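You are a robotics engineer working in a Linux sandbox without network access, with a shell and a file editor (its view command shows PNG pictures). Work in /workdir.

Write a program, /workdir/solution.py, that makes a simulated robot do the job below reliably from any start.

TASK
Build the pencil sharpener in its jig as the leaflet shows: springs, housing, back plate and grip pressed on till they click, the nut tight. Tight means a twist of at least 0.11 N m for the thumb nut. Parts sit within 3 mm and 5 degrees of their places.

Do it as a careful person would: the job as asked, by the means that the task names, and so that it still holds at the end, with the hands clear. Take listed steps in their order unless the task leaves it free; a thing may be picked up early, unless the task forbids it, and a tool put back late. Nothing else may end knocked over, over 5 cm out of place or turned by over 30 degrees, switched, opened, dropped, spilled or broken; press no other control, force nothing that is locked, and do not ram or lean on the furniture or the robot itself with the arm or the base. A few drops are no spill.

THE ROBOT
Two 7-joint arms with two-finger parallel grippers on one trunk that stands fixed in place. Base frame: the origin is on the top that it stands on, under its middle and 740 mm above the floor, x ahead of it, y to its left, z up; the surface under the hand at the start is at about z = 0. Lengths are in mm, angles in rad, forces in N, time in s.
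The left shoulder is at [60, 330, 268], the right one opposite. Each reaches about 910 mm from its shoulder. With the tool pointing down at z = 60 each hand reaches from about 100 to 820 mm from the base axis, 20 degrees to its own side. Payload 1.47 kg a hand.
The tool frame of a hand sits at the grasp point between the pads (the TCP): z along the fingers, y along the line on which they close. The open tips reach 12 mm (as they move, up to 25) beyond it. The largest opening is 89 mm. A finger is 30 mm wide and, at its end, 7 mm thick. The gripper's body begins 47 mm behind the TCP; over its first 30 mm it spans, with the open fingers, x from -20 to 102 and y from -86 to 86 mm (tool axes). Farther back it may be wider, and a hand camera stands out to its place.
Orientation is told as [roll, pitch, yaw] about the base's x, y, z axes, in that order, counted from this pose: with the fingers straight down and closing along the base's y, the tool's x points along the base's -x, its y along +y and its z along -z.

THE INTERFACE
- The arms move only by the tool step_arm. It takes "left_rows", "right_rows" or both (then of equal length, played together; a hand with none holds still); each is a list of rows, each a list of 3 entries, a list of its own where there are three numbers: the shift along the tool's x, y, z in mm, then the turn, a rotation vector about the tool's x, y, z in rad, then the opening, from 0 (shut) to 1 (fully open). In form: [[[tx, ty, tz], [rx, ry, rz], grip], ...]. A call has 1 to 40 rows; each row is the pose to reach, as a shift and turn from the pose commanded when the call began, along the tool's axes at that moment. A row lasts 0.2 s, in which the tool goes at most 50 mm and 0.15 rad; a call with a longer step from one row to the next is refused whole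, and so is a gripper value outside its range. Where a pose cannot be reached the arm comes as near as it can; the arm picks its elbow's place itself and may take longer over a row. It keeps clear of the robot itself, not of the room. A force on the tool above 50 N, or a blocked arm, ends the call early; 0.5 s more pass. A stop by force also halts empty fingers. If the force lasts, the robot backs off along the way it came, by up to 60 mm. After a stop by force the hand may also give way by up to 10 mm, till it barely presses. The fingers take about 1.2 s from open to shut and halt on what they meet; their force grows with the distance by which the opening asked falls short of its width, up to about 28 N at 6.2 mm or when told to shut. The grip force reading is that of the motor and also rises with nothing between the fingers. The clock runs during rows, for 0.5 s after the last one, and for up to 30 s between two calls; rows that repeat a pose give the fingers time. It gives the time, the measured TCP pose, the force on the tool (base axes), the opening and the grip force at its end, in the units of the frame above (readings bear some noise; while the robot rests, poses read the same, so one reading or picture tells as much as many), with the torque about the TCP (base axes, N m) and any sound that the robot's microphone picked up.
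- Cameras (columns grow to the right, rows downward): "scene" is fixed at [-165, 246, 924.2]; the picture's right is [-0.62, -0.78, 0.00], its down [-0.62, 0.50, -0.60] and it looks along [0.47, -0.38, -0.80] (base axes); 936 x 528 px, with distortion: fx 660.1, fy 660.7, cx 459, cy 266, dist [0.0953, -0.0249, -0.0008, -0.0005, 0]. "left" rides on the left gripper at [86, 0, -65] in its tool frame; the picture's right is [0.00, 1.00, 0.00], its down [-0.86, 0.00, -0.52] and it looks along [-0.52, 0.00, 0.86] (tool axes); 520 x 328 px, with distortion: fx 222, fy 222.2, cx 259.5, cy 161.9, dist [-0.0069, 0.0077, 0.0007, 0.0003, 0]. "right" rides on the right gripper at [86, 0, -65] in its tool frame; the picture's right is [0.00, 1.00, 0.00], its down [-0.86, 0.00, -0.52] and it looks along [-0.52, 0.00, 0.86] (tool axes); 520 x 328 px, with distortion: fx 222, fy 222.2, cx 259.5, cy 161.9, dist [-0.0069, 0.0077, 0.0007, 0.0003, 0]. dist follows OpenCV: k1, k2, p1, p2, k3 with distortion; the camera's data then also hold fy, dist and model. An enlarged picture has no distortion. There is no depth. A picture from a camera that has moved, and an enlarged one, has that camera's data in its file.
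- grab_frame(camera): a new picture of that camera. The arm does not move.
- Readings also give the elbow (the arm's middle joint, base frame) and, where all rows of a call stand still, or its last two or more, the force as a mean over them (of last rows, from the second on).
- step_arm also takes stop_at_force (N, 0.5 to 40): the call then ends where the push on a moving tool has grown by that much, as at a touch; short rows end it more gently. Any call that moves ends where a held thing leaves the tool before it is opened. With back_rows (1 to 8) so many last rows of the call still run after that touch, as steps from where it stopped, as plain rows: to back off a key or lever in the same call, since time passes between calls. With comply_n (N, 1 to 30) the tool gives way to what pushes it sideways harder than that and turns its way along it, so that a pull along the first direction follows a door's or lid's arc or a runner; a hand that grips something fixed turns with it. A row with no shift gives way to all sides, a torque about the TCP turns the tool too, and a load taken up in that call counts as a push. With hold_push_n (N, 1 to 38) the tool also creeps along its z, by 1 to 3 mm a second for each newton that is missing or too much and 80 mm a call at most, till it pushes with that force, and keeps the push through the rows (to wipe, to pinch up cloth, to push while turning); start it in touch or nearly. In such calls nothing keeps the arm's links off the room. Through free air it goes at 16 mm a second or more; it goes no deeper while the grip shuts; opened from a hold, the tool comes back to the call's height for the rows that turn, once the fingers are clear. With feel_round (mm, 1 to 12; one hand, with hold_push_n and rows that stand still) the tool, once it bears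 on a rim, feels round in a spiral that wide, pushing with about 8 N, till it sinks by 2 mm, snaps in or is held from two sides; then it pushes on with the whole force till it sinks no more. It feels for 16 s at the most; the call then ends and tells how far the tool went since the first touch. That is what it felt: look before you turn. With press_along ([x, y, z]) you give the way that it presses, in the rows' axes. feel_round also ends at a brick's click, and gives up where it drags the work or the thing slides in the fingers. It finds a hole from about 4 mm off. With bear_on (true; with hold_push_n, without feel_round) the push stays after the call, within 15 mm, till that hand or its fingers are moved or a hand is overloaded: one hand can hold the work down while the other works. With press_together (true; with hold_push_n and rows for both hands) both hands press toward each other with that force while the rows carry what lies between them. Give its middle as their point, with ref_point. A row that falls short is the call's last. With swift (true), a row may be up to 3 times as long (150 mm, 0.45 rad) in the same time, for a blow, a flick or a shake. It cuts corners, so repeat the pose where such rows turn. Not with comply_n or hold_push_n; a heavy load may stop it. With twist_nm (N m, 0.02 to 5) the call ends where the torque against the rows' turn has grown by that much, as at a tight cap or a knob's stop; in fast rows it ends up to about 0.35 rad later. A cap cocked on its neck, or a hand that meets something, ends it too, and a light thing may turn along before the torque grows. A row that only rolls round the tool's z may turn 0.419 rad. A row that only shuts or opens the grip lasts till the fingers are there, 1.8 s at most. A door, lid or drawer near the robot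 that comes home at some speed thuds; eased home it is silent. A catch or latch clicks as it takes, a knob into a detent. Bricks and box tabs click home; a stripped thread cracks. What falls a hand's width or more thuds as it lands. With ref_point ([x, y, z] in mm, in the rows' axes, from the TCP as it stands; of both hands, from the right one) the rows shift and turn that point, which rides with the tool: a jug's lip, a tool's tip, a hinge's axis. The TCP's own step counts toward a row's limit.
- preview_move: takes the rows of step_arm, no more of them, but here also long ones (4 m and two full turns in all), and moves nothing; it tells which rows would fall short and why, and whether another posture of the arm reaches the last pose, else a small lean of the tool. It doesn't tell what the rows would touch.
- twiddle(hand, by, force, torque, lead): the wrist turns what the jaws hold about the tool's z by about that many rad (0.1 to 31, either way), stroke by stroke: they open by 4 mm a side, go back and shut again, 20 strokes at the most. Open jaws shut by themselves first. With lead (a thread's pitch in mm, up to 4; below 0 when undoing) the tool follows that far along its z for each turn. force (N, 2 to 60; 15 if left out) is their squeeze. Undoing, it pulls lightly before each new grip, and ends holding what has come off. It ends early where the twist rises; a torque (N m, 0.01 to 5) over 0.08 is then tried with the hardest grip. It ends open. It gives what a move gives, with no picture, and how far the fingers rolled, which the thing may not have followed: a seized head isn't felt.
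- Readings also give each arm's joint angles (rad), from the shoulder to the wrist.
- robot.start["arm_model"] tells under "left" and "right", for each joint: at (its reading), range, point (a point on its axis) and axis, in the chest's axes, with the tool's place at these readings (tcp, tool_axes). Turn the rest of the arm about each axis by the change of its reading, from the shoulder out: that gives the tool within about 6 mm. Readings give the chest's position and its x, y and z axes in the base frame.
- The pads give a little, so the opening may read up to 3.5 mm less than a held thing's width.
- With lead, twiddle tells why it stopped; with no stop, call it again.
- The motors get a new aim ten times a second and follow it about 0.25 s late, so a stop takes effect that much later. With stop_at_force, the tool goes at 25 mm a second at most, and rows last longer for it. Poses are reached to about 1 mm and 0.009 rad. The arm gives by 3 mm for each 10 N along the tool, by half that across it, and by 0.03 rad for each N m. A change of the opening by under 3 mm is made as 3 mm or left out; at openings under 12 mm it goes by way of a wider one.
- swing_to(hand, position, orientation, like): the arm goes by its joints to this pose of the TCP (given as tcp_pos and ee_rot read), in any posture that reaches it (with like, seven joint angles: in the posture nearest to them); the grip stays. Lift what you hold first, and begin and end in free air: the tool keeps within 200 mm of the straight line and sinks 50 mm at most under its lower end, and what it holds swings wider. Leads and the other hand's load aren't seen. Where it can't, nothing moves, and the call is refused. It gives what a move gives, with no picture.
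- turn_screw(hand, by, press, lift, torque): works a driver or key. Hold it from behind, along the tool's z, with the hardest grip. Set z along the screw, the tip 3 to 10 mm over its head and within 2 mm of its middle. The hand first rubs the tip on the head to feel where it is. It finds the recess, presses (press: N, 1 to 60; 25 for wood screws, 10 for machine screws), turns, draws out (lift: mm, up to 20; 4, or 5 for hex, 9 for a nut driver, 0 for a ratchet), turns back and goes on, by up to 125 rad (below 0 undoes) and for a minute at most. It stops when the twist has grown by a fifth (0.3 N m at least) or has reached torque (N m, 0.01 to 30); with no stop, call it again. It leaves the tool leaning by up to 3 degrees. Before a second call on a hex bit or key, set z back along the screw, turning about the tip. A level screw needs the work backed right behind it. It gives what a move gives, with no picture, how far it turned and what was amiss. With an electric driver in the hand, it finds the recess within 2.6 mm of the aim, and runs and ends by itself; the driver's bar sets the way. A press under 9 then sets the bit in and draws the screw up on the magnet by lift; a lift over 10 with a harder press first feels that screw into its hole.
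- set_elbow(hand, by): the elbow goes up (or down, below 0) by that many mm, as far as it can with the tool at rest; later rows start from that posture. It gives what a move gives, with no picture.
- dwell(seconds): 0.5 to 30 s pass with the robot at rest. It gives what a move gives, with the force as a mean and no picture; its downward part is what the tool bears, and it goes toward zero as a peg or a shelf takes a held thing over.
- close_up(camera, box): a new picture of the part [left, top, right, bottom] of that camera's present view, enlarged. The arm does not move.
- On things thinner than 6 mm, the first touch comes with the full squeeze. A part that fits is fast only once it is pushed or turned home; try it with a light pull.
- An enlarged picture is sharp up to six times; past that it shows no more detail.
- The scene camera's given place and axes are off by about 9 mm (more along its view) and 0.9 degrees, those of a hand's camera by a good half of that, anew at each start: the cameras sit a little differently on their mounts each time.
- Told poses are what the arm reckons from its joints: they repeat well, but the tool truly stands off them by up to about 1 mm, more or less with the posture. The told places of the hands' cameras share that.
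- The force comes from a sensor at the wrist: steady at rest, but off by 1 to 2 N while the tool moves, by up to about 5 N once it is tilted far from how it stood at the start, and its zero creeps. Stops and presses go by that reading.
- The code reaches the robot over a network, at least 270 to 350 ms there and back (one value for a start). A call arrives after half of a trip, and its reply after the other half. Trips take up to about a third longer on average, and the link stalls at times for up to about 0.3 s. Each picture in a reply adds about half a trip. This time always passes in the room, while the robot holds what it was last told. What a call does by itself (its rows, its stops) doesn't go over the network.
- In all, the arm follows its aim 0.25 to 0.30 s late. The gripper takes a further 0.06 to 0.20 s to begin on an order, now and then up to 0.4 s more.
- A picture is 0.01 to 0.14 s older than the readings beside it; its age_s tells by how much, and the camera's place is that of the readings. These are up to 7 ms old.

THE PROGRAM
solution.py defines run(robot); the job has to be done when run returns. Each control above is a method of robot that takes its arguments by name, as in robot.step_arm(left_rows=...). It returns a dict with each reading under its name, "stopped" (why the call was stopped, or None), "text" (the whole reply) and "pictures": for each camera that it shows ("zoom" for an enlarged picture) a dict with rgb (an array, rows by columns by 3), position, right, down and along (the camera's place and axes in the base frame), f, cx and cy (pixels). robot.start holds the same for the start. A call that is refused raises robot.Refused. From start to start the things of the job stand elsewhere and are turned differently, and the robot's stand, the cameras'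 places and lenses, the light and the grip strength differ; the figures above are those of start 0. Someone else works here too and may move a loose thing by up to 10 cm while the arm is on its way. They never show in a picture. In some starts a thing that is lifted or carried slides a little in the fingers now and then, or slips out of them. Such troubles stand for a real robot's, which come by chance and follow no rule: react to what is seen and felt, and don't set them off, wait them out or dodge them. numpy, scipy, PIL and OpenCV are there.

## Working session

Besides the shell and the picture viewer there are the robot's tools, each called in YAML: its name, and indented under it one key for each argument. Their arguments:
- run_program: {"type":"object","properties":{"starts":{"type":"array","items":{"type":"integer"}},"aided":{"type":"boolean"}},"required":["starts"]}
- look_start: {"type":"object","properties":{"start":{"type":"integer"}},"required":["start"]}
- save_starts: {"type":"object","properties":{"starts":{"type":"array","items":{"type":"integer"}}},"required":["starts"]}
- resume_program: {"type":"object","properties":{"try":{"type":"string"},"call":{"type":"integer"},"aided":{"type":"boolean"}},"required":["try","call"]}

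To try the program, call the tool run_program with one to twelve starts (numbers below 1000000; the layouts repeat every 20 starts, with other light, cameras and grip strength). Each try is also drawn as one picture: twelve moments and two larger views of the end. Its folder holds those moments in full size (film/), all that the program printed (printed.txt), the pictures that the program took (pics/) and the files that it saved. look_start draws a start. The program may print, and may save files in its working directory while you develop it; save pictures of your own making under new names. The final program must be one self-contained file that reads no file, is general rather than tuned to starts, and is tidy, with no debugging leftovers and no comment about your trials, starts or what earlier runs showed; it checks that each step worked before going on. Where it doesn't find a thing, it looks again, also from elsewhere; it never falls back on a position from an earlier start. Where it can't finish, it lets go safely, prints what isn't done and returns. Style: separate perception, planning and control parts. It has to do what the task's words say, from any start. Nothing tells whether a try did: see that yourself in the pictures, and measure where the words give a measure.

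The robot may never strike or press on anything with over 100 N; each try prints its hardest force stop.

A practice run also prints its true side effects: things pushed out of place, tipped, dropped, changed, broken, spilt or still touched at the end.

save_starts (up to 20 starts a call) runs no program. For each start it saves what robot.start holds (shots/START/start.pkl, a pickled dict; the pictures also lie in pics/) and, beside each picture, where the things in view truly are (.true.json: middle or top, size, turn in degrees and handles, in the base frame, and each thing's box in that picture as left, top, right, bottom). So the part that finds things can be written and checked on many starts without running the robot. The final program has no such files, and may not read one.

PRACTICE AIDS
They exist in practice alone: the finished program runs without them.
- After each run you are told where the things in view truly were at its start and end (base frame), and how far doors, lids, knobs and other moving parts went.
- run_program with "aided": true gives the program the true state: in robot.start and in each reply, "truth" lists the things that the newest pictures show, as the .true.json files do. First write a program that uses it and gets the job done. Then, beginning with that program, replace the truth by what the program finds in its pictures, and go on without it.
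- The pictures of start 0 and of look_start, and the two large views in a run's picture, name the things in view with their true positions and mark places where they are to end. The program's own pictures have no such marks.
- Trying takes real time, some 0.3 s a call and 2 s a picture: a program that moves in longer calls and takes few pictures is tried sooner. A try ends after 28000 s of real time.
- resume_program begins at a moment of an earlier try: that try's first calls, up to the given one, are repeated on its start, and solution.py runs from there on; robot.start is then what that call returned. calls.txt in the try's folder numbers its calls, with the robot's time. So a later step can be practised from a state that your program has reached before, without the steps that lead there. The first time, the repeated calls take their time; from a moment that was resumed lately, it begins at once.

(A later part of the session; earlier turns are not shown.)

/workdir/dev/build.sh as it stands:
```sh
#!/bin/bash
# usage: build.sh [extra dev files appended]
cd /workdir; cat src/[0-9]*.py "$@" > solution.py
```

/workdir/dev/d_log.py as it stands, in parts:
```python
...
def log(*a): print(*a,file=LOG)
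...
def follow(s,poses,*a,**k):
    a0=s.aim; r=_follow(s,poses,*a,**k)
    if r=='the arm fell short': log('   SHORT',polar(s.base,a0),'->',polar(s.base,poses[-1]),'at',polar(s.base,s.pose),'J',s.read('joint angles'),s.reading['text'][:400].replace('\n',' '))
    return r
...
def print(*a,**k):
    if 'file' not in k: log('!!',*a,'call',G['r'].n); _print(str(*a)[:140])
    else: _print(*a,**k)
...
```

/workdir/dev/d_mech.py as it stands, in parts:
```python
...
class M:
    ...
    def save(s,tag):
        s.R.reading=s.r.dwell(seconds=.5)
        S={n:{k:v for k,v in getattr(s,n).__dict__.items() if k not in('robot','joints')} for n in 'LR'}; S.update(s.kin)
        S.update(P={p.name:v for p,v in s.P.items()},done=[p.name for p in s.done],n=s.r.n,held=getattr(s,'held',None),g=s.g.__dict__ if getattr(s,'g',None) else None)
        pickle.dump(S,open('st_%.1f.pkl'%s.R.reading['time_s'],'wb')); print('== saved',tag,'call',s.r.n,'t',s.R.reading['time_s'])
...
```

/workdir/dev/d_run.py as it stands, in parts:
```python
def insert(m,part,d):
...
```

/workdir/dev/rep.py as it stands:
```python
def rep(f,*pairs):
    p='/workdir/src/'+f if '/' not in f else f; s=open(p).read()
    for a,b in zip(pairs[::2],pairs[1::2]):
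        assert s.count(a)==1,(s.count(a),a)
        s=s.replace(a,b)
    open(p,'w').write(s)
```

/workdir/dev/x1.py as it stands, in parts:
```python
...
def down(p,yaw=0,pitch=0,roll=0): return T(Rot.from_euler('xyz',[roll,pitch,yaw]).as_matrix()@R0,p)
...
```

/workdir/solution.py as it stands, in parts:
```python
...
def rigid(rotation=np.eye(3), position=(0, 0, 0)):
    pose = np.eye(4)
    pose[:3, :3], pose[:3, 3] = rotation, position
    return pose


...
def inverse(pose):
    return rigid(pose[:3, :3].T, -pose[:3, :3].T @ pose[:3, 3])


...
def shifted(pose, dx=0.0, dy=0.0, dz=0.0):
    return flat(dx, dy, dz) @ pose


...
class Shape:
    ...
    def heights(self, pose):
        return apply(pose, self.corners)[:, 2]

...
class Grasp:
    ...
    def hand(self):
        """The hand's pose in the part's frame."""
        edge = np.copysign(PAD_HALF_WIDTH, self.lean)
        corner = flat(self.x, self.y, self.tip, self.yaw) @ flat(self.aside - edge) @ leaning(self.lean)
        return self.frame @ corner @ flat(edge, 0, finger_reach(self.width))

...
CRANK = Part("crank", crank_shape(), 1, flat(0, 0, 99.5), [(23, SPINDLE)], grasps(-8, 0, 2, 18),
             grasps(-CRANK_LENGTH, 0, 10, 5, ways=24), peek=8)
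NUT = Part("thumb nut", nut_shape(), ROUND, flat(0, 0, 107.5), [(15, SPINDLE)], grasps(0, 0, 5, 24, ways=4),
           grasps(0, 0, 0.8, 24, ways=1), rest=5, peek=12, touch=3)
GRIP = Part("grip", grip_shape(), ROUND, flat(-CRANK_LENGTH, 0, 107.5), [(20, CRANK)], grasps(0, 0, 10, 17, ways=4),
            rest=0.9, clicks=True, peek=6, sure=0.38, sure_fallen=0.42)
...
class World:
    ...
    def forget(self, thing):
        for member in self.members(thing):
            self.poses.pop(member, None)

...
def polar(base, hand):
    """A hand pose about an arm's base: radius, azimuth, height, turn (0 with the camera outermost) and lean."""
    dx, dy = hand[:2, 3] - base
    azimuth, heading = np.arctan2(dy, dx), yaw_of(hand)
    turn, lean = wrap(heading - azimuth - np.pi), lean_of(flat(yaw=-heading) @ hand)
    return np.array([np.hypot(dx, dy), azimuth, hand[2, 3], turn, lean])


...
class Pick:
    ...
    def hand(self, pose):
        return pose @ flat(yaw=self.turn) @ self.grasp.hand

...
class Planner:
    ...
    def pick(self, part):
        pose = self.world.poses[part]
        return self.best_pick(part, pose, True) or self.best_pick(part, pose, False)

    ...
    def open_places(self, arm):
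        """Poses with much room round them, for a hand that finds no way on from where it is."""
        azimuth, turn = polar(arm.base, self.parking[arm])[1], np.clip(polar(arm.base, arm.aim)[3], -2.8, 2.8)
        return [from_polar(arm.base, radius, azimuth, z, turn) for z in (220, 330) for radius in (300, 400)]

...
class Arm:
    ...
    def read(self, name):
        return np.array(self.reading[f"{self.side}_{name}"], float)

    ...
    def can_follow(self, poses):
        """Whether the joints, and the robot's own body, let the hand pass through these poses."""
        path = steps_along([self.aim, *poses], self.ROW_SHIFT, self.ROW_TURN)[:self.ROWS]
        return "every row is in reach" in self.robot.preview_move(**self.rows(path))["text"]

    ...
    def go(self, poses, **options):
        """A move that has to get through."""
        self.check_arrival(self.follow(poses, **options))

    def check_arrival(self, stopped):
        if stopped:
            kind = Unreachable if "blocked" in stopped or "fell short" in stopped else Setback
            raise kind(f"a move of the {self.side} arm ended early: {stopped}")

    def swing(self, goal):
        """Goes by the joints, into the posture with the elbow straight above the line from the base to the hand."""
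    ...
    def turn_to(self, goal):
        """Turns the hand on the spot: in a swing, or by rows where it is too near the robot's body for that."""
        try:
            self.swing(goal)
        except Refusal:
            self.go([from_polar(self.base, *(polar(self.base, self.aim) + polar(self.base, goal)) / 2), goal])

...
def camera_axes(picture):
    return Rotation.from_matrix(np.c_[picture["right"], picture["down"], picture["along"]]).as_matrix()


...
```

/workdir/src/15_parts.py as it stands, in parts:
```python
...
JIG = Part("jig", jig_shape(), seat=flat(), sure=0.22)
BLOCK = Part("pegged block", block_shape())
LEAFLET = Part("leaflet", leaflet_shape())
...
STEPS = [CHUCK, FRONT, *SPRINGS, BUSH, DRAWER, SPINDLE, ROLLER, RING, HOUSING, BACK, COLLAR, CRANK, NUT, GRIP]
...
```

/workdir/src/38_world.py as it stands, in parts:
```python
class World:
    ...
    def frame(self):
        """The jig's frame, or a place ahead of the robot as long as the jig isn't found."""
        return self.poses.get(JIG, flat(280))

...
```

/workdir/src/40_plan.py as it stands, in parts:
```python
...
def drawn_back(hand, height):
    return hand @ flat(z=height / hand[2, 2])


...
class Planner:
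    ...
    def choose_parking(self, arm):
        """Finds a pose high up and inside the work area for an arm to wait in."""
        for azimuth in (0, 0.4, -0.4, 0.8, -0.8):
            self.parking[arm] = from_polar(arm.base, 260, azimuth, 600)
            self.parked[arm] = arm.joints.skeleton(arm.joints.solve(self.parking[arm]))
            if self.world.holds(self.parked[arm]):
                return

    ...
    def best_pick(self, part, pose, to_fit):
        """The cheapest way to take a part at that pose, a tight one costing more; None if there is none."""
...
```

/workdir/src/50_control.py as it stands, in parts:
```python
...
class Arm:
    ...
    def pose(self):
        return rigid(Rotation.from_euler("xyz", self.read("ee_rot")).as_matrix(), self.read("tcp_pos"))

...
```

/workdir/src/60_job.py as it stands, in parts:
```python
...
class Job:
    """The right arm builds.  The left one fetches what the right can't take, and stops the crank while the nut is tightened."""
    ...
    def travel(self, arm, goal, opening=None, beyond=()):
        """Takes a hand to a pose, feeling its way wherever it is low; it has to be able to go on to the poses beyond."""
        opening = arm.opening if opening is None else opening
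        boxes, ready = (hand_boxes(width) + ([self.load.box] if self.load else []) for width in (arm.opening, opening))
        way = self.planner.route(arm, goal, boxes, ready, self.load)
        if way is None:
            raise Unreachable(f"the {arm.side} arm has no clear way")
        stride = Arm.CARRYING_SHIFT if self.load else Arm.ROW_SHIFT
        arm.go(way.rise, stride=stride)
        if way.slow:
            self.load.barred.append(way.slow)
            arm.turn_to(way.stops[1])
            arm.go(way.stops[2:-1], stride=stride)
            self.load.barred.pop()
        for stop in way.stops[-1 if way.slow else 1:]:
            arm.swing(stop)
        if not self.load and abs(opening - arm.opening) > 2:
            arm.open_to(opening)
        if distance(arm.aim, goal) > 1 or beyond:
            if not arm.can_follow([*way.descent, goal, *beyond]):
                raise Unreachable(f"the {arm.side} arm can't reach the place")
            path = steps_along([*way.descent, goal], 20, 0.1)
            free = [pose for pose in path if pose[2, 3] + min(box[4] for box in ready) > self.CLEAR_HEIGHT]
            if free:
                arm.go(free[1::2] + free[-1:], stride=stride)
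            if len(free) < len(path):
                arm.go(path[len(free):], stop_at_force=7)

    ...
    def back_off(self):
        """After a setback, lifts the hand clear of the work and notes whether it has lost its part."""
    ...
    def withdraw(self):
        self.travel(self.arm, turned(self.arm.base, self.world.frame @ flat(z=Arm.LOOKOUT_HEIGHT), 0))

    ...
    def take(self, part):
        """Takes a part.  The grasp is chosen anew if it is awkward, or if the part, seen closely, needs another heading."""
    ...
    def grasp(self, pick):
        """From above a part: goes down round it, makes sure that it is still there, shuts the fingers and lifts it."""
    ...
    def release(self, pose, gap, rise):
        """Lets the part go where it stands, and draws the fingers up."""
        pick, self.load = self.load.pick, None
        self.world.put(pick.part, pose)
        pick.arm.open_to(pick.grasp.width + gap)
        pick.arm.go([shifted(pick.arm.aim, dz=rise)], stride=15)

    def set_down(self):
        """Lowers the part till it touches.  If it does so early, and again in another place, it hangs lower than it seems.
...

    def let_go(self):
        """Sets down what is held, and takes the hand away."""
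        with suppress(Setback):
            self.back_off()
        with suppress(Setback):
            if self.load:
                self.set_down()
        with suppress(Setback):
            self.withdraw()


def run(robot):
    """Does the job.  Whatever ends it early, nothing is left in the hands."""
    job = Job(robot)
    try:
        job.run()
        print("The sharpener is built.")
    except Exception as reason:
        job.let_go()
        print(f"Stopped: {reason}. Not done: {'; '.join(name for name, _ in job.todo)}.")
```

View /workdir/runs/063_start1043/film.png

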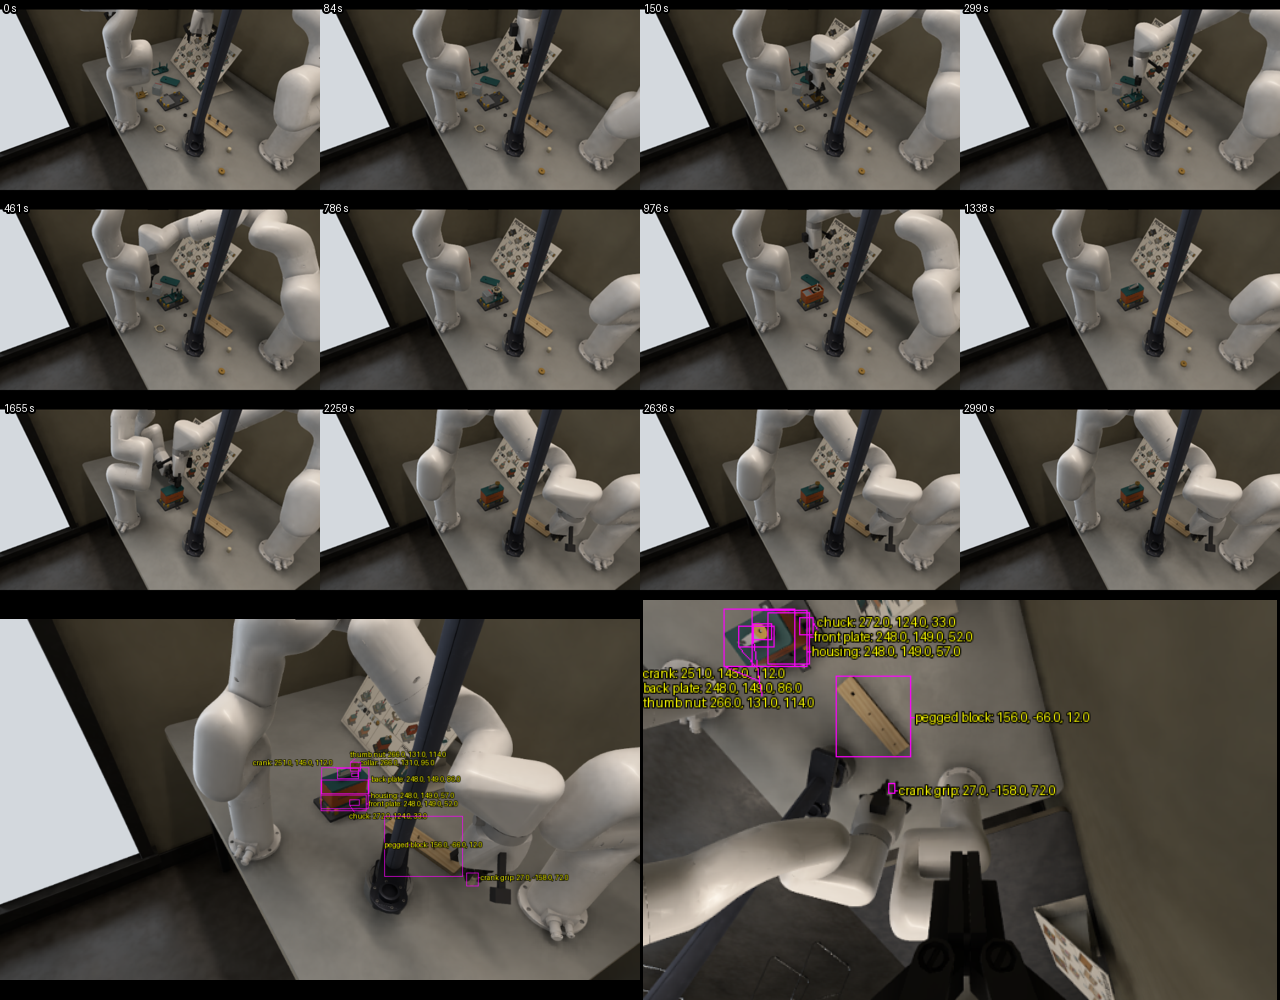

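```bash
cd /workdir; for r in 042 043 047 048 054 057 058; do echo $r $(ls -d runs/${r}_* 2>/dev/null| wc -l) $(grep -h "^== end" runs/${r}_*/log.txt 2>/dev/null | cut -d' ' -f6,8 | head -4 | tr '\n' ';'); done; for r in 061_start243 054_start223 047_start183; do awk '/== fit the grip/,/== saved after fit the grip/' runs/$r/log.txt | grep "approach\|SHORT\|Setb\|set_down" | cut -c1-170 | head -6; echo; done; cat runs/060_start1003/printed.txt; grep -n "" runs/063_start1043/calls.txt | sed -n 975,1036p | cut -d: -f2 | tr '\n' ';' | cut -c1-1500; cat runs/063_start1043/pics/$(ls -t runs/063_start1043/pics | grep json | sort -n | tail -1) | tr -d ' \n' | cut -c1-400
```

```text
042 6 148.7 214;1302.8 2082;232.8 324;1341.2 2092;
043 6 823.0 1135;675.3 936;1740.2 2444;2132.9 2986;
047 12 2223.8 3303;582.2 947;911.0 1304;579.3 864;
048 1
054 12 1434.7 1960;1056.2 1622;1279.2 1700;1238.7 1754;
057 1 1422.5 905;
058 12 1199.8 1622;2140.6 2701;2050.0 2701;1580.2 2130;
   approach right FETCH [192.14   1.78  78.97  -1.27   0.3 ] w17 aside12 lean0.3 c3.6 t1636.0
   set_down [240.72   1.02  74.    -0.51   0.29]
   approach right fit [243.55   1.02  75.36   0.    -0.  ] w17 aside0.0 lean0.0 c0.0 t1675.5

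   approach right FETCH [192.74   1.77  78.97  -1.27   0.3 ] w17 aside12 lean0.3 c3.6 t1812.2
   set_down [241.66   1.02  73.7   -0.51   0.29]
   approach right fit [245.1    1.01  75.36   0.    -0.  ] w17 aside0.0 lean0.0 c0.0 t1850.7

   SHORT [204.37   1.81 109.     1.83  -0.  ] -> [260.     1.81 244.69   1.83  -0.  ] at [261.79   1.83 223.2    1.81   0.01] J [ 1.99 -0.75 -0.13  2.68 -0.11  1.23 -1.71
!! Setback in 'fit the grip': a move of the right arm ended early: the arm fell short. call 809
   approach left FETCH [477.51  -1.67  75.36  -0.71  -0.  ] w17 aside0 lean0 c5.6 t1484.9
   set_down [470.21  -1.29  70.6   -1.08  -0.  ]
   approach right fit [243.82   1.01  75.36   0.    -0.  ] w17 aside0.0 lean0.0 c0.0 t1526.8

Setback in 'fit the front plate': the part slipped out of the fingers.
Setback in 'fit the front plate': the part slipped out of the fingers.
Setback in 'fit the thumb nut': a move of the left arm ended early: the arm fell short.
Setback in 'fit the thumb nut': a move of the left arm ended early: the arm fell short.
Setback in 'fit the thumb nut': a move of the left arm ended early: the arm fell short.
Setback in 'fit the thumb nut': a move of the left arm ended early: the arm fell short.
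Setback in 'fit the thumb nut': a move of the left arm ended early: the arm fell short.
The sharpener is built.
975 1819.1 s step_arm;976 1820.3 s step_arm;977 1821.7 s step_arm;978 1822.8 s step_arm;979 1823.9 s step_arm;980 1825.2 s step_arm;981 1826.4 s step_arm;982 1827.5 s step_arm;983 1828.9 s step_arm;984 1830.0 s step_arm;985 1831.1 s step_arm;986 1832.4 s step_arm;987 1833.5 s step_arm;988 1834.6 s step_arm;989 1835.9 s step_arm;990 1837.0 s step_arm;991 1838.0 s step_arm;992 1839.4 s step_arm;993 1840.5 s step_arm;994 1841.6 s step_arm;995 1843.1 s step_arm;996 1844.2 s step_arm;997 1845.4 s step_arm;998 1846.8 s step_arm;999 1847.8 s step_arm;1000 1848.9 s step_arm;1001 1850.3 s step_arm;1002 1851.4 s step_arm;1003 1852.5 s step_arm;1004 1853.9 s step_arm;1005 1854.9 s step_arm;1006 1856.1 s step_arm;1007 1857.5 s step_arm;1008 1858.6 s step_arm;1009 1859.7 s step_arm;1010 1861.0 s step_arm;1011 1862.2 s step_arm;1012 1863.3 s step_arm;1013 1864.7 s step_arm;1014 1865.8 s step_arm;1015 1867.0 s step_arm;1016 1868.3 s step_arm;1017 1869.4 s step_arm;1018 1870.5 s step_arm;1019 1870.8 s close_up;1020 1872.6 s step_arm;1021 1873.7 s step_arm;1022 1874.8 s step_arm;1023 1876.1 s step_arm;1024 1877.2 s step_arm;1025 1878.3 s step_arm;1026 1879.6 s step_arm;1027 1880.7 s step_arm;1028 1881.8 s step_arm;1029 1883.2 s step_arm;1030 1884.3 s step_arm;1031 1885.5 s step_arm;1032 1886.8 s step_arm;1033 1887.9 s step_arm;1034 1889.0 s step_arm;1035 1890.3 s step_arm;1036 1891.4 s step_arm;
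{"position":[-62.2,-173.7,147.6],"right":[-0.1709,0.9852,0.0035],"down":[0.7565,0.129,0.6411],"along":[0.6313,0.1123,-0.7674],"f":845.2,"cx":272.4,"cy":10.2,"age_s":0.107}
```

```bash
cd /workdir; cat > /tmp/ed2.py <<'EOF'
import sys; sys.path.insert(0,'dev')
from rep import rep
rep('60_job.py',
'''        arm.go(way.rise, stride=stride)
        if way.slow:''','''        stopped = arm.follow(way.rise, stride)
        if stopped and "fell short" in stopped and self.setbacks:
            stopped = arm.swing(way.rise[-1])
        arm.check_arrival(stopped)
        if way.slow:''',
'''    def let_go(self):
        """Sets down what is held, and takes the hand away."""
        with suppress(Setback):
            self.back_off()
        with suppress(Setback):
            if self.load:
                self.set_down()
        with suppress(Setback):
            self.withdraw()
''','''    def put_down_here(self):
        """Lowers the part on the spot, and lets it go once it rests on something."""
        arm, load = self.arm, self.load
        shape = load.pick.part.shape
        stopped = arm.follow([shifted(arm.aim, dz=-shape.heights(load.pose).min() - 3)], stop_at_force=4)
        if shape.heights(load.pose).min() < 5 or (stopped and "fell short" not in stopped):
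            self.release(load.pose, 10, 35)

    def let_go(self):
        """Sets down what is held, in a good place or else on the spot, and takes the hand away."""
        with suppress(Setback):
            self.back_off()
        for put_down in (self.set_down, self.put_down_here):
            with suppress(Setback):
                if self.load:
                    put_down()
        with suppress(Setback):
            self.withdraw()
''',
'''Whatever ends it early, nothing is left in the hands.''','''Whatever ends it early, what is held is set down.''')
EOF
python /tmp/ed2.py
cat > dev/e9.py <<'EOF'

def hook(job):
    W,P,L=job.world,job.planner,job.helper
    def test():
        job.setbacks=1
        o0=P.options
        P.options=lambda part,pose,f:[p for p in o0(part,pose,f) if p.arm is L and abs(p.grasp.lean-.15)<.01 and abs(polar(L.base,p.hand(pose))[3]+1.33)<.3] if part is GRIP else o0(part,pose,f)
        try:
            job.take(GRIP); P.options=o0
            log('TAKEN',polar(L.base,L.pose))
            job.put_down_here(); log('PUT',job.load,polar(L.base,L.pose),W.poses[GRIP][:3,3])
            P.options=lambda part,pose,f:[p for p in o0(part,pose,f) if p.arm is L and abs(p.grasp.lean-.15)<.01 and abs(polar(L.base,p.hand(pose))[3]+1.33)<.3] if part is GRIP else o0(part,pose,f)
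            job.take(GRIP); P.options=o0
            s0=P.spots; P.spots=lambda load:islice(s0(load),3)
            job.set_down(); log('SET',polar(L.base,L.pose))
        except Setback as e:
            log('FAILED',e,polar(L.base,L.pose),L.read('joint angles'))
            for nm,g in [('open',g) for g in P.open_places(L)[:2]]+[('up',shifted(L.aim,dz=60)),('fwd',shifted(L.aim,60,0,20)),('park',P.parking[L])]:
                log(nm,L.can_follow([g]))
    job.todo=job.todo[:2]+[('probe',test)]
EOF
sed -n 101,112p dev/d_log.py | cut -c1-160; grep -n "hook" dev/d_log.py | cut -c1-160; dev/build.sh dev/d_log.py dev/e9.py; python -m py_compile solution.py && echo ok
```

```text
    if 'file' not in k: log('!!',*a,'call',G['r'].n); _print(str(*a)[:140])
    else: _print(*a,**k)
def run(robot):
    global T0; T0=time.time()
    os.makedirs('m',exist_ok=True); t=robot.start['time_s']; S=None; G['aided']='truth' in robot.start
    if t>0:
        for f in sorted(glob.glob('/workdir/runs/*/st_%.1f.pkl'%t)):
            C=pickle.load(open(f,'rb'))
            if np.allclose(C['arms']['right']['aim'][:3,3],robot.start['right_tcp_pos'],atol=4): S=C
    lost=None
    if t>0 and not S:
        for f in sorted(glob.glob('/workdir/runs/*/log.txt'))[::-1]:
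131:    if 'hook' in globals(): hook(job)
ok
```

run_program:
  starts: [1043]
  aided: true

```text
start 1043: the program ran to its end; ended at 104 s after 61 calls; force stops 0; side effects: none; picture: runs/064_start1043/film.png
truly, at the start (base frame, mm): chuck middle [252.0, 318.0, 23.0], turned -142.0 degrees; front plate middle [505.0, 284.0, 29.0], turned -137.0 degrees; bush middle [144.0, 262.0, 7.0], turned -142.0 degrees; fluted roller middle [164.0, -53.0, 26.0], turned -122.0 degrees; ring gear middle [48.0, 163.0, 4.0], turned -94.0 degrees; clear drawer middle [296.0, 243.0, 27.0], turned -98.0 degrees; collar middle [166.0, 62.0, 4.0], turned -124.0 degrees; crank middle [-35.0, 91.0, 12.0], turned -103.0 degrees; feed spring middle [140.0, -91.0, 27.0], turned -122.0 degrees; feed spring middle [116.0, -129.0, 27.0], turned -122.0 degrees; housing middle [520.0, 411.0, 26.0], turned -150.0 degrees; back plate middle [413.0, 197.0, 6.0], turned -11.0 degrees; thumb nut middle [-90.0, -119.0, 7.0], turned -143.0 degrees; crank grip middle [13.0, -145.0, 13.0], turned -169.0 degrees; leaflet middle [535.0, 36.0, 133.0], turned -142.0 degrees; pegged block middle [156.0, -65.0, 12.0], turned -122.0 degrees
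truly, at the end (base frame, mm): chuck middle [252.0, 318.0, 23.0], turned -142.0 degrees; front plate middle [505.0, 284.0, 29.0], turned -137.0 degrees; bush middle [144.0, 262.0, 7.0], turned -142.0 degrees; spindle middle [192.0, -9.0, 44.0], turned -122.0 degrees; fluted roller middle [164.0, -53.0, 26.0], turned -122.0 degrees; ring gear middle [48.0, 163.0, 4.0], turned -94.0 degrees; clear drawer middle [296.0, 243.0, 27.0], turned -98.0 degrees; collar middle [166.0, 62.0, 4.0], turned -124.0 degrees; crank middle [-35.0, 91.0, 12.0], turned -103.0 degrees; feed spring middle [140.0, -91.0, 27.0], turned -122.0 degrees; feed spring middle [116.0, -129.0, 27.0], turned -122.0 degrees; housing middle [520.0, 411.0, 26.0], turned -150.0 degrees; back plate middle [413.0, 197.0, 6.0], turned -11.0 degrees; thumb nut middle [-90.0, -119.0, 7.0], turned -143.0 degrees; crank grip middle [13.0, -145.0, 13.0], turned -169.0 degrees; pegged block middle [156.0, -65.0, 12.0], turned -122.0 degrees
The sharpener is built.
```

```bash
cd /workdir; cp sol_v3.py solution.py; awk '/== probe/,0' runs/064_start1043/log.txt | cut -c1-230 | head -50
```

```text
== probe call 55 t 100.4 real 79 cpu 20 pics 25
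FAILED there is no way to take the grip where it is [259.8   0.  600.1   0.   -0. ] [-0.02 -0.27  0.01  1.13  0.01  2.28 -0.  ]
open True
open True
   # 58 preview left hand would fall short: row 2 (row 2: the arm is stretched; short by 17.0 mm and 0.0 rad; no clear posture reaches the last pose from here; it does with the tool turned by [0.367, -0.367, 0.0] rad about the bas
up False
fwd True
park True
== saved after probe call 61
!! The sharpener is built. call 61
== end call 61 t 103.5 real 81 cpu 20 pics 25
```

```bash
cd /workdir; cat > /tmp/q.py <<'EOF'
import pickle,glob,json
exec(''.join(open(f).read() for f in sorted(glob.glob('src/[0-9]*.py'))))
S=pickle.load(open(sorted(glob.glob('runs/064_start1043/st_*.pkl'),key=lambda f:float(f.split('st_')[-1][:-4]))[-1],'rb'))
class R: start=S['start']
job=Job(R); W,P,L=job.world,job.planner,job.helper
BY={p.name:p for p in [JIG,BLOCK,LEAFLET,*STEPS]}
W.poses={BY[n]:v for n,v in S['W']['poses'].items()}; P.choose_parking(job.builder)
W.pegged=[]; W.fitted=STEPS[:-1]; W.poses.update({p:W.frame@p.seat for p in W.fitted})
o0=P.options; pose=W.poses[GRIP]; print(pose[:3,3]); ban=[]
for i in range(7):
    P.options=lambda a,b,c:[p for p in o0(a,b,c) if p.arm is L and (round(p.turn,2),p.grasp.lean,p.grasp.yaw) not in ban]
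    p=P.best_pick(GRIP,pose,False)
    if not p: break
    ban.append((round(p.turn,2),p.grasp.lean,p.grasp.yaw)); h=drawn_back(p.hand(pose),35+25*p.grasp.lean); print(polar(L.base,h).round(2),round(p.cost,2),(h@L.told_mount)[:3,3].round(),(h@L.told_mount)[:3,2].round(2))
EOF
timeout 60 python /tmp/q.py 2>&1 | tail -12 | cut -c1-200; for f in $(ls runs/063_start1043/pics | grep json | sort -n | tail -22 | awk 'NR%2'); do echo $f $(tr -d ' \n' < runs/063_start1043/pics/$f | sed 's/"right.*"along/"along/' | cut -c1-80); done; sed -n 915,945p runs/063_start1043/calls.txt | tr '\n' ';'
```

```text
       [ 0.,  1.,  0.,  0.],
       [ 0.,  0.,  1.,  0.],
       [ 0.,  0.,  0.,  1.]])), Grasp(x=0, y=0, tip=10, width=17, yaw=4.71238898038469, aside=0.0, lean=0.0, gape=12.0, frame=array([[ 1., -0.,  0.,  0.],
       [ 0.,  1.,  0.,  0.],
       [ 0.,  0.,  1.,  0.],
       [ 0.,  0.,  0.,  1.]])), Grasp(x=0, y=0, tip=10, width=17, yaw=6.283185307179586, aside=0.0, lean=0.0, gape=12.0, frame=array([[ 1., -0.,  0.,  0.],
       [ 0.,  1.,  0.,  0.],
       [ 0.,  0.,  1.,  0.],
       [ 0.,  0.,  0.,  1.]])), Grasp(x=0, y=0, tip=10, width=17, yaw=7.853981633974483, aside=0.0, lean=0.0, gape=12.0, frame=array([[ 1., -0.,  0.,  0.],
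       [ 0.,  1.,  0.,  0.],
       [ 0.,  0.,  1.,  0.],
       [ 0.,  0.,  0.,  1.]]))], handles=(), rest=0.9, leeway=1.4, slides_home=False, clicks=True, peek=6, touch=5.0, sure=0.38, sure_fallen=0.42, leans=(-1.2, 0.7), reversible=False)
965_zoom.json {"position":[195.3,82.6,202.8],"along":[0.4275,0.2962,-0.8541],"f":477.8,"cx":24
968_zoom.json {"position":[195.3,82.7,202.8],"along":[0.4277,0.2961,-0.8541],"f":478.1,"cx":24
978_zoom.json {"position":[195.4,82.2,203.0],"along":[0.421,0.2991,-0.8564],"f":477.1,"cx":251
1000_zoom.json {"position":[-66.0,-189.6,87.6],"along":[0.5556,0.3198,-0.7675],"f":1135.6,"cx":
1004_zoom.json {"position":[-71.3,-192.6,126.4],"along":[0.5555,0.3197,-0.7677],"f":845.2,"cx":
1100_zoom.json {"position":[-62.2,-173.7,147.6],"along":[0.6313,0.1122,-0.7674],"f":846.0,"cx":
1254_zoom.json {"position":[-62.2,-173.7,147.6],"along":[0.6313,0.1122,-0.7674],"f":846.0,"cx":
1407_zoom.json {"position":[-62.2,-173.7,147.6],"along":[0.6313,0.1122,-0.7674],"f":846.0,"cx":
1558_zoom.json {"position":[-62.2,-173.7,147.6],"along":[0.6313,0.1122,-0.7674],"f":846.0,"cx":
1711_zoom.json {"position":[-62.2,-173.7,147.6],"along":[0.6313,0.1122,-0.7674],"f":845.2,"cx":
1865_zoom.json {"position":[-62.2,-173.7,147.6],"along":[0.6313,0.1122,-0.7674],"f":845.2,"cx":
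915 1744.8 s step_arm;916 1745.1 s preview_move;917 1746.2 s step_arm;918 1749.1 s step_arm;919 1749.4 s close_up;920 1752.4 s step_arm;921 1752.7 s close_up;922 1754.5 s step_arm;923 1754.9 s close_up;924 1757.8 s step_arm;925 1758.2 s close_up;926 1758.9 s close_up;927 1761.0 s step_arm;928 1762.4 s swing_to;929 1763.7 s step_arm;930 1764.8 s step_arm;931 1765.9 s step_arm;932 1767.5 s step_arm;933 1768.7 s swing_to;934 1769.8 s step_arm;935 1770.9 s step_arm;936 1772.0 s step_arm;937 1773.4 s step_arm;938 1774.5 s step_arm;939 1775.6 s step_arm;940 1777.0 s step_arm;941 1778.1 s step_arm;942 1779.3 s step_arm;943 1780.8 s step_arm;944 1782.2 s step_arm;945 1783.3 s step_arm;
```

```bash
cd /workdir; cat > dev/e9.py <<'EOF'

def hook(job):
    W,P,L=job.world,job.planner,job.helper
    def test():
        o0=P.options
        P.options=lambda part,pose,f:[p for p in o0(part,pose,f) if p.arm is L and p.grasp.lean<.2 and polar(L.base,p.hand(pose))[3]<-.6] if part is GRIP else o0(part,pose,f)
        for p in (CRANK,NUT): W.forget(p)
        try:
            job.take(GRIP); P.options=o0
            log('TAKEN',polar(L.base,L.pose))
            job.put_down_here(); log('PUT',job.load,polar(L.base,L.pose),W.poses[GRIP][:3,3])
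            P.options=lambda part,pose,f:[p for p in o0(part,pose,f) if p.arm is L and p.grasp.lean<.2 and polar(L.base,p.hand(pose))[3]<-.6] if part is GRIP else o0(part,pose,f)
            job.take(GRIP); P.options=o0
            cam=rigid(camera_axes(dict(right=[-0.1709,0.9852,0.0035],down=[0.7565,0.129,0.6411],along=[0.6313,0.1123,-0.7674])),[-62.2,-173.7,147.6])
            g=cam@inverse(L.told_mount); log('WEDGE',polar(L.base,g))
            with suppress(Setback): L.turn_to(g)
            log('AT',polar(L.base,L.pose),L.read('joint angles'))
            for nm,g in [('up',shifted(L.aim,dz=60)),('fwd',shifted(L.aim,40,0,10)),('down',shifted(L.aim,dz=-30))]: log(nm,L.can_follow([g]))
            job.setbacks=1
            s0=P.spots; P.spots=lambda load:islice(s0(load),4)
            job.set_down(); log('SET',polar(L.base,L.pose))
        except Setback as e:
            log('FAILED',e,polar(L.base,L.pose),L.read('joint angles'))
            if job.load: job.let_go(); log('LETGO',job.load is None,polar(L.base,L.pose))
    job.todo=job.todo[:2]+[('probe',test)]
EOF
dev/build.sh dev/d_log.py dev/e9.py; python -m py_compile solution.py && echo ok
```

```text
ok
```

run_program:
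  starts: [1043]
  aided: true

```text
start 1043: the program ran to its end; ended at 235 s after 152 calls; force stops 0; side effects: none; picture: runs/065_start1043/film.png
truly, at the start (base frame, mm): chuck middle [252.0, 318.0, 23.0], turned -142.0 degrees; front plate middle [505.0, 284.0, 29.0], turned -137.0 degrees; bush middle [144.0, 262.0, 7.0], turned -142.0 degrees; fluted roller middle [164.0, -53.0, 26.0], turned -122.0 degrees; ring gear middle [48.0, 163.0, 4.0], turned -94.0 degrees; clear drawer middle [296.0, 243.0, 27.0], turned -98.0 degrees; collar middle [166.0, 62.0, 4.0], turned -124.0 degrees; crank middle [-35.0, 91.0, 12.0], turned -103.0 degrees; feed spring middle [140.0, -91.0, 27.0], turned -122.0 degrees; feed spring middle [116.0, -129.0, 27.0], turned -122.0 degrees; housing middle [520.0, 411.0, 26.0], turned -150.0 degrees; back plate middle [413.0, 197.0, 6.0], turned -11.0 degrees; thumb nut middle [-90.0, -119.0, 7.0], turned -143.0 degrees; crank grip middle [13.0, -145.0, 13.0], turned -169.0 degrees; leaflet middle [535.0, 36.0, 133.0], turned -142.0 degrees; pegged block middle [156.0, -65.0, 12.0], turned -122.0 degrees
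truly, at the end (base frame, mm): chuck middle [252.0, 318.0, 23.0], turned -142.0 degrees; front plate middle [505.0, 284.0, 29.0], turned -137.0 degrees; bush middle [144.0, 262.0, 7.0], turned -142.0 degrees; spindle middle [192.0, -9.0, 44.0], turned -122.0 degrees; fluted roller middle [164.0, -53.0, 26.0], turned -122.0 degrees; ring gear middle [48.0, 163.0, 4.0], turned -94.0 degrees; clear drawer middle [296.0, 243.0, 27.0], turned -98.0 degrees; collar middle [166.0, 62.0, 4.0], turned -124.0 degrees; crank middle [-35.0, 91.0, 12.0], turned -103.0 degrees; feed spring middle [140.0, -91.0, 27.0], turned -122.0 degrees; feed spring middle [116.0, -129.0, 27.0], turned -122.0 degrees; housing middle [520.0, 411.0, 26.0], turned -150.0 degrees; back plate middle [413.0, 197.0, 6.0], turned -11.0 degrees; thumb nut middle [-90.0, -119.0, 7.0], turned -143.0 degrees; crank grip middle [38.0, -157.0, 13.0], turned 157.0 degrees; pegged block middle [156.0, -65.0, 12.0], turned -122.0 degrees
The sharpener is built.
```

```bash
cd /workdir; cp sol_v3.py solution.py; awk '/== probe/,0' runs/065_start1043/log.txt | cut -c1-230 | head -60
```

```text
== probe call 71 t 118.2 real 88 cpu 22 pics 37
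   calibrate left [2.8 1.0 2.7|-0.006 -0.010 0.002] jig [265.8 129.9 0.4|0.000 0.000 -0.785]
   approach left FETCH [477.98  -1.67  75.36  -0.7   -0.  ] w17 aside0 lean0 c3.2 t168.4
  001 locate grip 0.55 [0.2 1.0 -0.0|0.000 -0.000 -0.000] True truth[-0.  -0.4  0.1] yaw -169.0 tilt 0
  002 locate grip 0.56 [-0.3 -0.5 -0.1|0.000 -0.000 -0.000] True truth[0.3 0.2 0.2] yaw -169.0 tilt 0
  003 locate_held grip 0.66 (firm 0.66 loose 0.67) [-0.1 0.4 -0.3|-0.002 -0.005 -0.004]  truth[-0.1 -0.6  0.4] yaw -169.0 tilt 0
  004 locate_held grip 0.64 (firm 0.64 loose 0.65) [-0.2 0.4 -0.3|-0.002 -0.007 -0.004]  truth[ 0.1 -0.9 -0.7] yaw -169.0 tilt 0
   grasp w 16.8 now 16.8 F[-0.5  0.2 -0.2]
TAKEN [476.73  -1.67  70.4   -0.69   0.  ]
   # 106 step_arm touch  [299.3, -228.7, 599.6] t 180.3
PUT None [476.82  -1.67  70.7   -0.7    0.  ] [  12.99 -144.25   -0.03]
   approach left FETCH [477.11  -1.67  75.19  -0.7    0.01] w17 aside0 lean0 c3.2 t190.3
  005 locate grip 0.58 [-0.1 0.2 0.0|-0.000 0.000 -0.000] True truth[-0.1 -0.6  0.5] yaw -169.0 tilt 0
  006 locate grip 0.62 [-0.1 -0.1 -0.0|-0.000 0.000 -0.000] True truth[-0.1 -0.8  0.5] yaw -169.0 tilt 0
  007 locate_held grip 0.69 (firm 0.69 loose 0.69) [0.2 0.3 -0.4|0.005 0.002 0.003]  truth[-0.7 -0.4  0.6] yaw -170.0 tilt 0
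  008 locate_held grip 0.61 (firm 0.61 loose 0.61) [0.2 0.3 -0.5|0.005 0.002 0.003]  truth[-0.4 -1.   0.8] yaw -170.0 tilt 0
   grasp w 16.8 now 16.8 F[-0.2  0.2 -0.2]
WEDGE [488.2   -1.63  97.39  -1.34   0.15]
AT [488.22  -1.63  97.5   -1.34   0.15] [ 1.63  0.27  0.05  2.1  -0.22  0.83 -1.14]
   # 122 preview left hand would fall short: row 1, 2 (row 1: the arm would meet the other arm; short by 27.0 mm and 0.0 rad; no clear posture reaches the last pose from here; it does with the tool turned by [-0.262, -0.052, -0.03
up False
   # 123 preview left hand would fall short: row 1 (row 1: the arm would meet the other arm; short by 39.0 mm and 0.0 rad; another posture of the arm reaches the last pose)
fwd False
down True
  009 locate_held grip 0.62 (firm 0.62 loose 0.62) [0.3 0.3 -0.5|0.005 0.004 0.003]  truth[-0.5 -0.7  0.2] yaw 156.0 tilt 8
   LAPSE 128 [488.2   -1.63  97.39  -1.34   0.15] -> [479.58  -1.3   95.5   -1.34   0.  ] at [489.03  -1.63  97.3   -1.34   0.15] ['[15.5 -14.0 -2.6|0.005 0.015 0.036]', '[30.9 -28.0 -5.1|0.010 0.031 0.072]', '[46.5 -36.5 -7.7|0.0
   LAPSE 129 [488.97  -1.63  97.38  -1.34   0.15] -> [479.58  -1.3   95.5   -1.34   0.  ] at [488.94  -1.63  97.3   -1.34   0.15] ['[14.2 -13.0 -2.4|0.005 0.014 0.033]', '[29.7 -27.0 -4.9|0.010 0.029 0.069]', '[45.2 -35.6 -7.5|0.0
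   LAPSE 130 [488.97  -1.63  97.38  -1.34   0.15] -> [479.58  -1.3   95.5   -1.34   0.  ] at [488.94  -1.63  97.3   -1.34   0.15] ['[14.2 -13.0 -2.4|0.005 0.014 0.033]', '[29.7 -27.0 -4.9|0.010 0.029 0.069]', '[45.2 -35.6 -7.5|0.0
   SHORT [488.2   -1.63  97.39  -1.34   0.15] -> [479.58  -1.3   95.5   -1.34  -0.  ] at [488.94  -1.63  97.3   -1.34   0.15] J [ 1.62  0.27  0.05  2.1  -0.21  0.83 -1.14] time_s: 209.0 left_tcp_pos: [33.3, -158.2, 97.3] left_ee_r
   # 132 swing_to REFUSED it found no way there; nothing moved
   SHORT [488.97  -1.63  97.38  -1.34   0.15] -> [488.97  -1.63  97.38  -0.88   0.15] at [488.94  -1.63  97.2   -1.33   0.15] J [ 1.63  0.27  0.05  2.09 -0.21  0.83 -1.13] time_s: 214.2 left_tcp_pos: [33.3, -158.2, 97.2] left_ee_r
   LAPSE 136 [488.97  -1.63  97.38  -1.34   0.15] -> [488.97  -1.63 135.5   -1.34   0.15] at [488.94  -1.63  97.2   -1.33   0.15] ['[2.9 0.0 18.8|0.000 0.000 0.000]', '[5.8 0.0 37.7|0.000 0.000 0.000]', '[5.8 -0.0 37.7|0.000 -0.00
   LAPSE 137 [488.97  -1.63  97.38  -1.34   0.15] -> [488.97  -1.63 135.5   -1.34   0.15] at [488.94  -1.63  97.2   -1.33   0.15] ['[2.9 0.0 18.8|0.000 0.000 0.000]', '[5.8 0.0 37.7|0.000 0.000 0.000]', '[5.8 -0.0 37.7|0.000 -0.00
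   LAPSE 138 [488.97  -1.63  97.38  -1.34   0.15] -> [488.97  -1.63 135.5   -1.34   0.15] at [488.94  -1.63  97.2   -1.33   0.15] ['[2.9 0.0 18.8|0.000 0.000 0.000]', '[5.8 0.0 37.7|0.000 0.000 0.000]', '[5.8 -0.0 37.7|0.000 -0.00
   SHORT [488.97  -1.63  97.38  -1.34   0.15] -> [488.97  -1.63 135.5   -1.34   0.15] at [488.94  -1.63  97.2   -1.33   0.15] J [ 1.63  0.27  0.05  2.09 -0.21  0.83 -1.13] time_s: 217.7 left_tcp_pos: [33.3, -158.2, 97.2] left_ee_r
   # 139 swing_to REFUSED it found no way there; nothing moved
   LAPSE 140 [488.97  -1.63  97.38  -1.34   0.15] -> [488.97  -1.63 135.5   -1.34   0.15] at [488.94  -1.63  97.2   -1.33   0.15] ['[2.9 0.0 18.8|0.000 0.000 0.000]', '[5.8 0.0 37.7|0.000 0.000 0.000]', '[5.8 -0.0 37.7|0.000 -0.00
   LAPSE 141 [488.97  -1.63  97.38  -1.34   0.15] -> [488.97  -1.63 135.5   -1.34   0.15] at [488.94  -1.63  97.2   -1.33   0.15] ['[2.9 0.0 18.8|0.000 0.000 0.000]', '[5.8 0.0 37.7|0.000 0.000 0.000]', '[5.8 -0.0 37.7|0.000 -0.00
   LAPSE 142 [488.97  -1.63  97.38  -1.34   0.15] -> [488.97  -1.63 135.5   -1.34   0.15] at [488.94  -1.63  97.2   -1.33   0.15] ['[2.9 0.0 18.8|0.000 0.000 0.000]', '[5.8 0.0 37.7|0.000 0.000 0.000]', '[5.8 -0.0 37.7|0.000 -0.00
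   SHORT [488.97  -1.63  97.38  -1.34   0.15] -> [488.97  -1.63 135.5   -1.34   0.15] at [488.94  -1.63  97.2   -1.33   0.15] J [ 1.63  0.27  0.05  2.09 -0.21  0.83 -1.13] time_s: 221.6 left_tcp_pos: [33.3, -158.2, 97.2] left_ee_r
   # 143 swing_to REFUSED it found no way there; nothing moved
FAILED the left arm can't get to any of the places [488.94  -1.63  97.2   -1.33   0.15] [ 1.63  0.27  0.05  2.09 -0.21  0.83 -1.13]
  010 locate_held grip 0.63 (firm 0.63 loose 0.64) [0.3 0.3 -0.5|0.005 0.004 0.003]  truth[-0.8 -0.9  0.5] yaw 156.0 tilt 8
   # 145 step_arm touch  [299.3, -228.7, 599.6] t 226.4
   LAPSE 148 [488.97  -1.63  70.9   -1.34   0.15] -> [488.97  -1.63 124.77  -1.34   0.15] at [488.73  -1.63  98.3   -1.33   0.15] ['[4.1 0.0 26.6|0.000 0.000 0.000]', '[8.1 0.0 53.2|0.000 0.000 0.000]', '[8.1 -0.0 53.2|0.000 -0.00
   LAPSE 149 [488.97  -1.63  98.3   -1.34   0.15] -> [488.97  -1.63 124.77  -1.34   0.15] at [488.73  -1.63  98.1   -1.33   0.15] ['[4.0 0.0 26.2|0.000 0.000 0.000]', '[4.0 -0.0 26.2|0.000 -0.000 0.000]'] [] time_s: 232.1 | left h
   LAPSE 150 [488.97  -1.63  98.3   -1.34   0.15] -> [488.97  -1.63 124.77  -1.34   0.15] at [488.73  -1.63  98.1   -1.33   0.15] ['[4.0 0.0 26.2|0.000 0.000 0.000]', '[4.0 -0.0 26.2|0.000 -0.000 0.000]'] [] time_s: 233.3 | left h
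   SHORT [488.97  -1.63  70.9   -1.34   0.15] -> [488.97  -1.63 124.77  -1.34   0.15] at [488.73  -1.63  98.1   -1.33   0.15] J [ 1.59  0.27  0.09  2.09 -0.23  0.84 -1.13] time_s: 233.3 left_tcp_pos: [33.5, -158.0, 98.1] left_ee_r
   # 151 swing_to REFUSED it found no way there; nothing moved
LETGO True [488.73  -1.63  98.1   -1.33   0.15]
== saved after probe call 152
!! The sharpener is built. call 152
== end call 152 t 234.9 real 162 cpu 27 pics 53
```

```bash
cd /workdir; python - <<'EOF'
import sys; sys.path.insert(0,'dev')
from rep import rep
rep('60_job.py','''        stopped = arm.follow(way.rise, stride)
        if stopped and "fell short" in stopped and self.setbacks:
            stopped = arm.swing(way.rise[-1])
        arm.check_arrival(stopped)
''','''        arm.go(way.rise, stride=stride)
''')
EOF
dev/build.sh; python -m py_compile solution.py && python dev/lint.py 128 | head -3; diff sol_v3.py solution.py; cp solution.py sol_v4.py
```

```text
max 128 >140: 0 >130: 0 >120: 85
2853a2854,2861
>     def put_down_here(self):
>         """Lowers the part on the spot, and lets it go once it rests on something."""
>         arm, load = self.arm, self.load
>         shape = load.pick.part.shape
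>         stopped = arm.follow([shifted(arm.aim, dz=-shape.heights(load.pose).min() - 3)], stop_at_force=4)
>         if shape.heights(load.pose).min() < 5 or (stopped and "fell short" not in stopped):
>             self.release(load.pose, 10, 35)
> 
2855c2863
<         """Sets down what is held, and takes the hand away."""
---
>         """Sets down what is held, in a good place or else on the spot, and takes the hand away."""
2858,2860c2866,2869
<         with suppress(Setback):
<             if self.load:
<                 self.set_down()
---
>         for put_down in (self.set_down, self.put_down_here):
>             with suppress(Setback):
>                 if self.load:
>                     put_down()
2866c2875
<     """Does the job.  Whatever ends it early, nothing is left in the hands."""
---
>     """Does the job.  Whatever ends it early, what is held is set down."""
```

run_program:
  starts: [1032]

```text
start 1032: the program ran to its end; ended at 1409 s after 830 calls; force stops 0; side effects: none; picture: runs/066_start1032/film.png
truly, at the start (base frame, mm): chuck middle [95.0, -82.0, 23.0], turned -69.0 degrees; front plate middle [197.0, 123.0, 29.0], turned -73.0 degrees; bush middle [102.0, -201.0, 7.0], turned -123.0 degrees; spindle middle [299.0, -312.0, 44.0], turned -95.0 degrees; fluted roller middle [294.0, -363.0, 26.0], turned -95.0 degrees; ring gear middle [148.0, -403.0, 4.0], turned -55.0 degrees; clear drawer middle [189.0, -55.0, 27.0], turned -88.0 degrees; collar middle [135.0, -285.0, 4.0], turned -92.0 degrees; crank middle [208.0, -493.0, 12.0], turned -87.0 degrees; feed spring middle [290.0, -408.0, 27.0], turned -95.0 degrees; feed spring middle [287.0, -453.0, 27.0], turned -95.0 degrees; housing middle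 [297.0, 240.0, 26.0], turned -121.0 degrees; back plate middle [320.0, -42.0, 6.0], turned 11.0 degrees; thumb nut middle [73.0, -432.0, 7.0], turned -121.0 degrees; crank grip middle [159.0, -502.0, 13.0], turned -58.0 degrees; leaflet middle [489.0, -76.0, 133.0], turned -95.0 degrees
truly, at the end (base frame, mm): chuck middle [255.0, -170.0, 33.0], turned -90.0 degrees; front plate middle [221.0, -170.0, 52.0], turned -90.0 degrees; spindle middle [243.0, -170.0, 77.0], turned -180.0 degrees; collar middle [246.0, -170.0, 95.0], turned 48.0 degrees; crank middle [224.0, -170.0, 111.0], turned 180.0 degrees; housing middle [221.0, -170.0, 57.0], turned -90.0 degrees; back plate middle [221.0, -170.0, 86.0], turned -90.0 degrees; thumb nut middle [245.0, -170.0, 115.0], turned 152.0 degrees; crank grip middle [199.0, -170.0, 119.0], turned 2.0 degrees; leaflet middle [489.0, -76.0, 133.0], turned -95.0 degrees; pegged block middle [293.0, -378.0, 12.0], turned -95.0 degrees
The sharpener is built.
```

```bash
cd /workdir; cmp solution.py sol_v4.py && echo final; python - <<'EOF'
from PIL import Image
import glob
fs=sorted(glob.glob('runs/063_start*/film.png'))+['runs/066_start1032/film.png']
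fs=[f for f in fs if '1043' not in f]
M=Image.new('RGB',(1600,840))
for i,f in enumerate(fs): M.paste(Image.open(f).crop((700,620,1100,900)),(400*(i%4),280*(i//4)))
M.save('/tmp/ends2.png')
EOF
grep -l "slipped out" runs/06[236]_*/printed.txt | wc -l; grep -l "met something\|in the way\|catches" runs/06[236]_*/printed.txt | wc -l; grep -l "has slid" runs/06[236]_*/printed.txt | wc -l
```

```text
final
7
4
2
```

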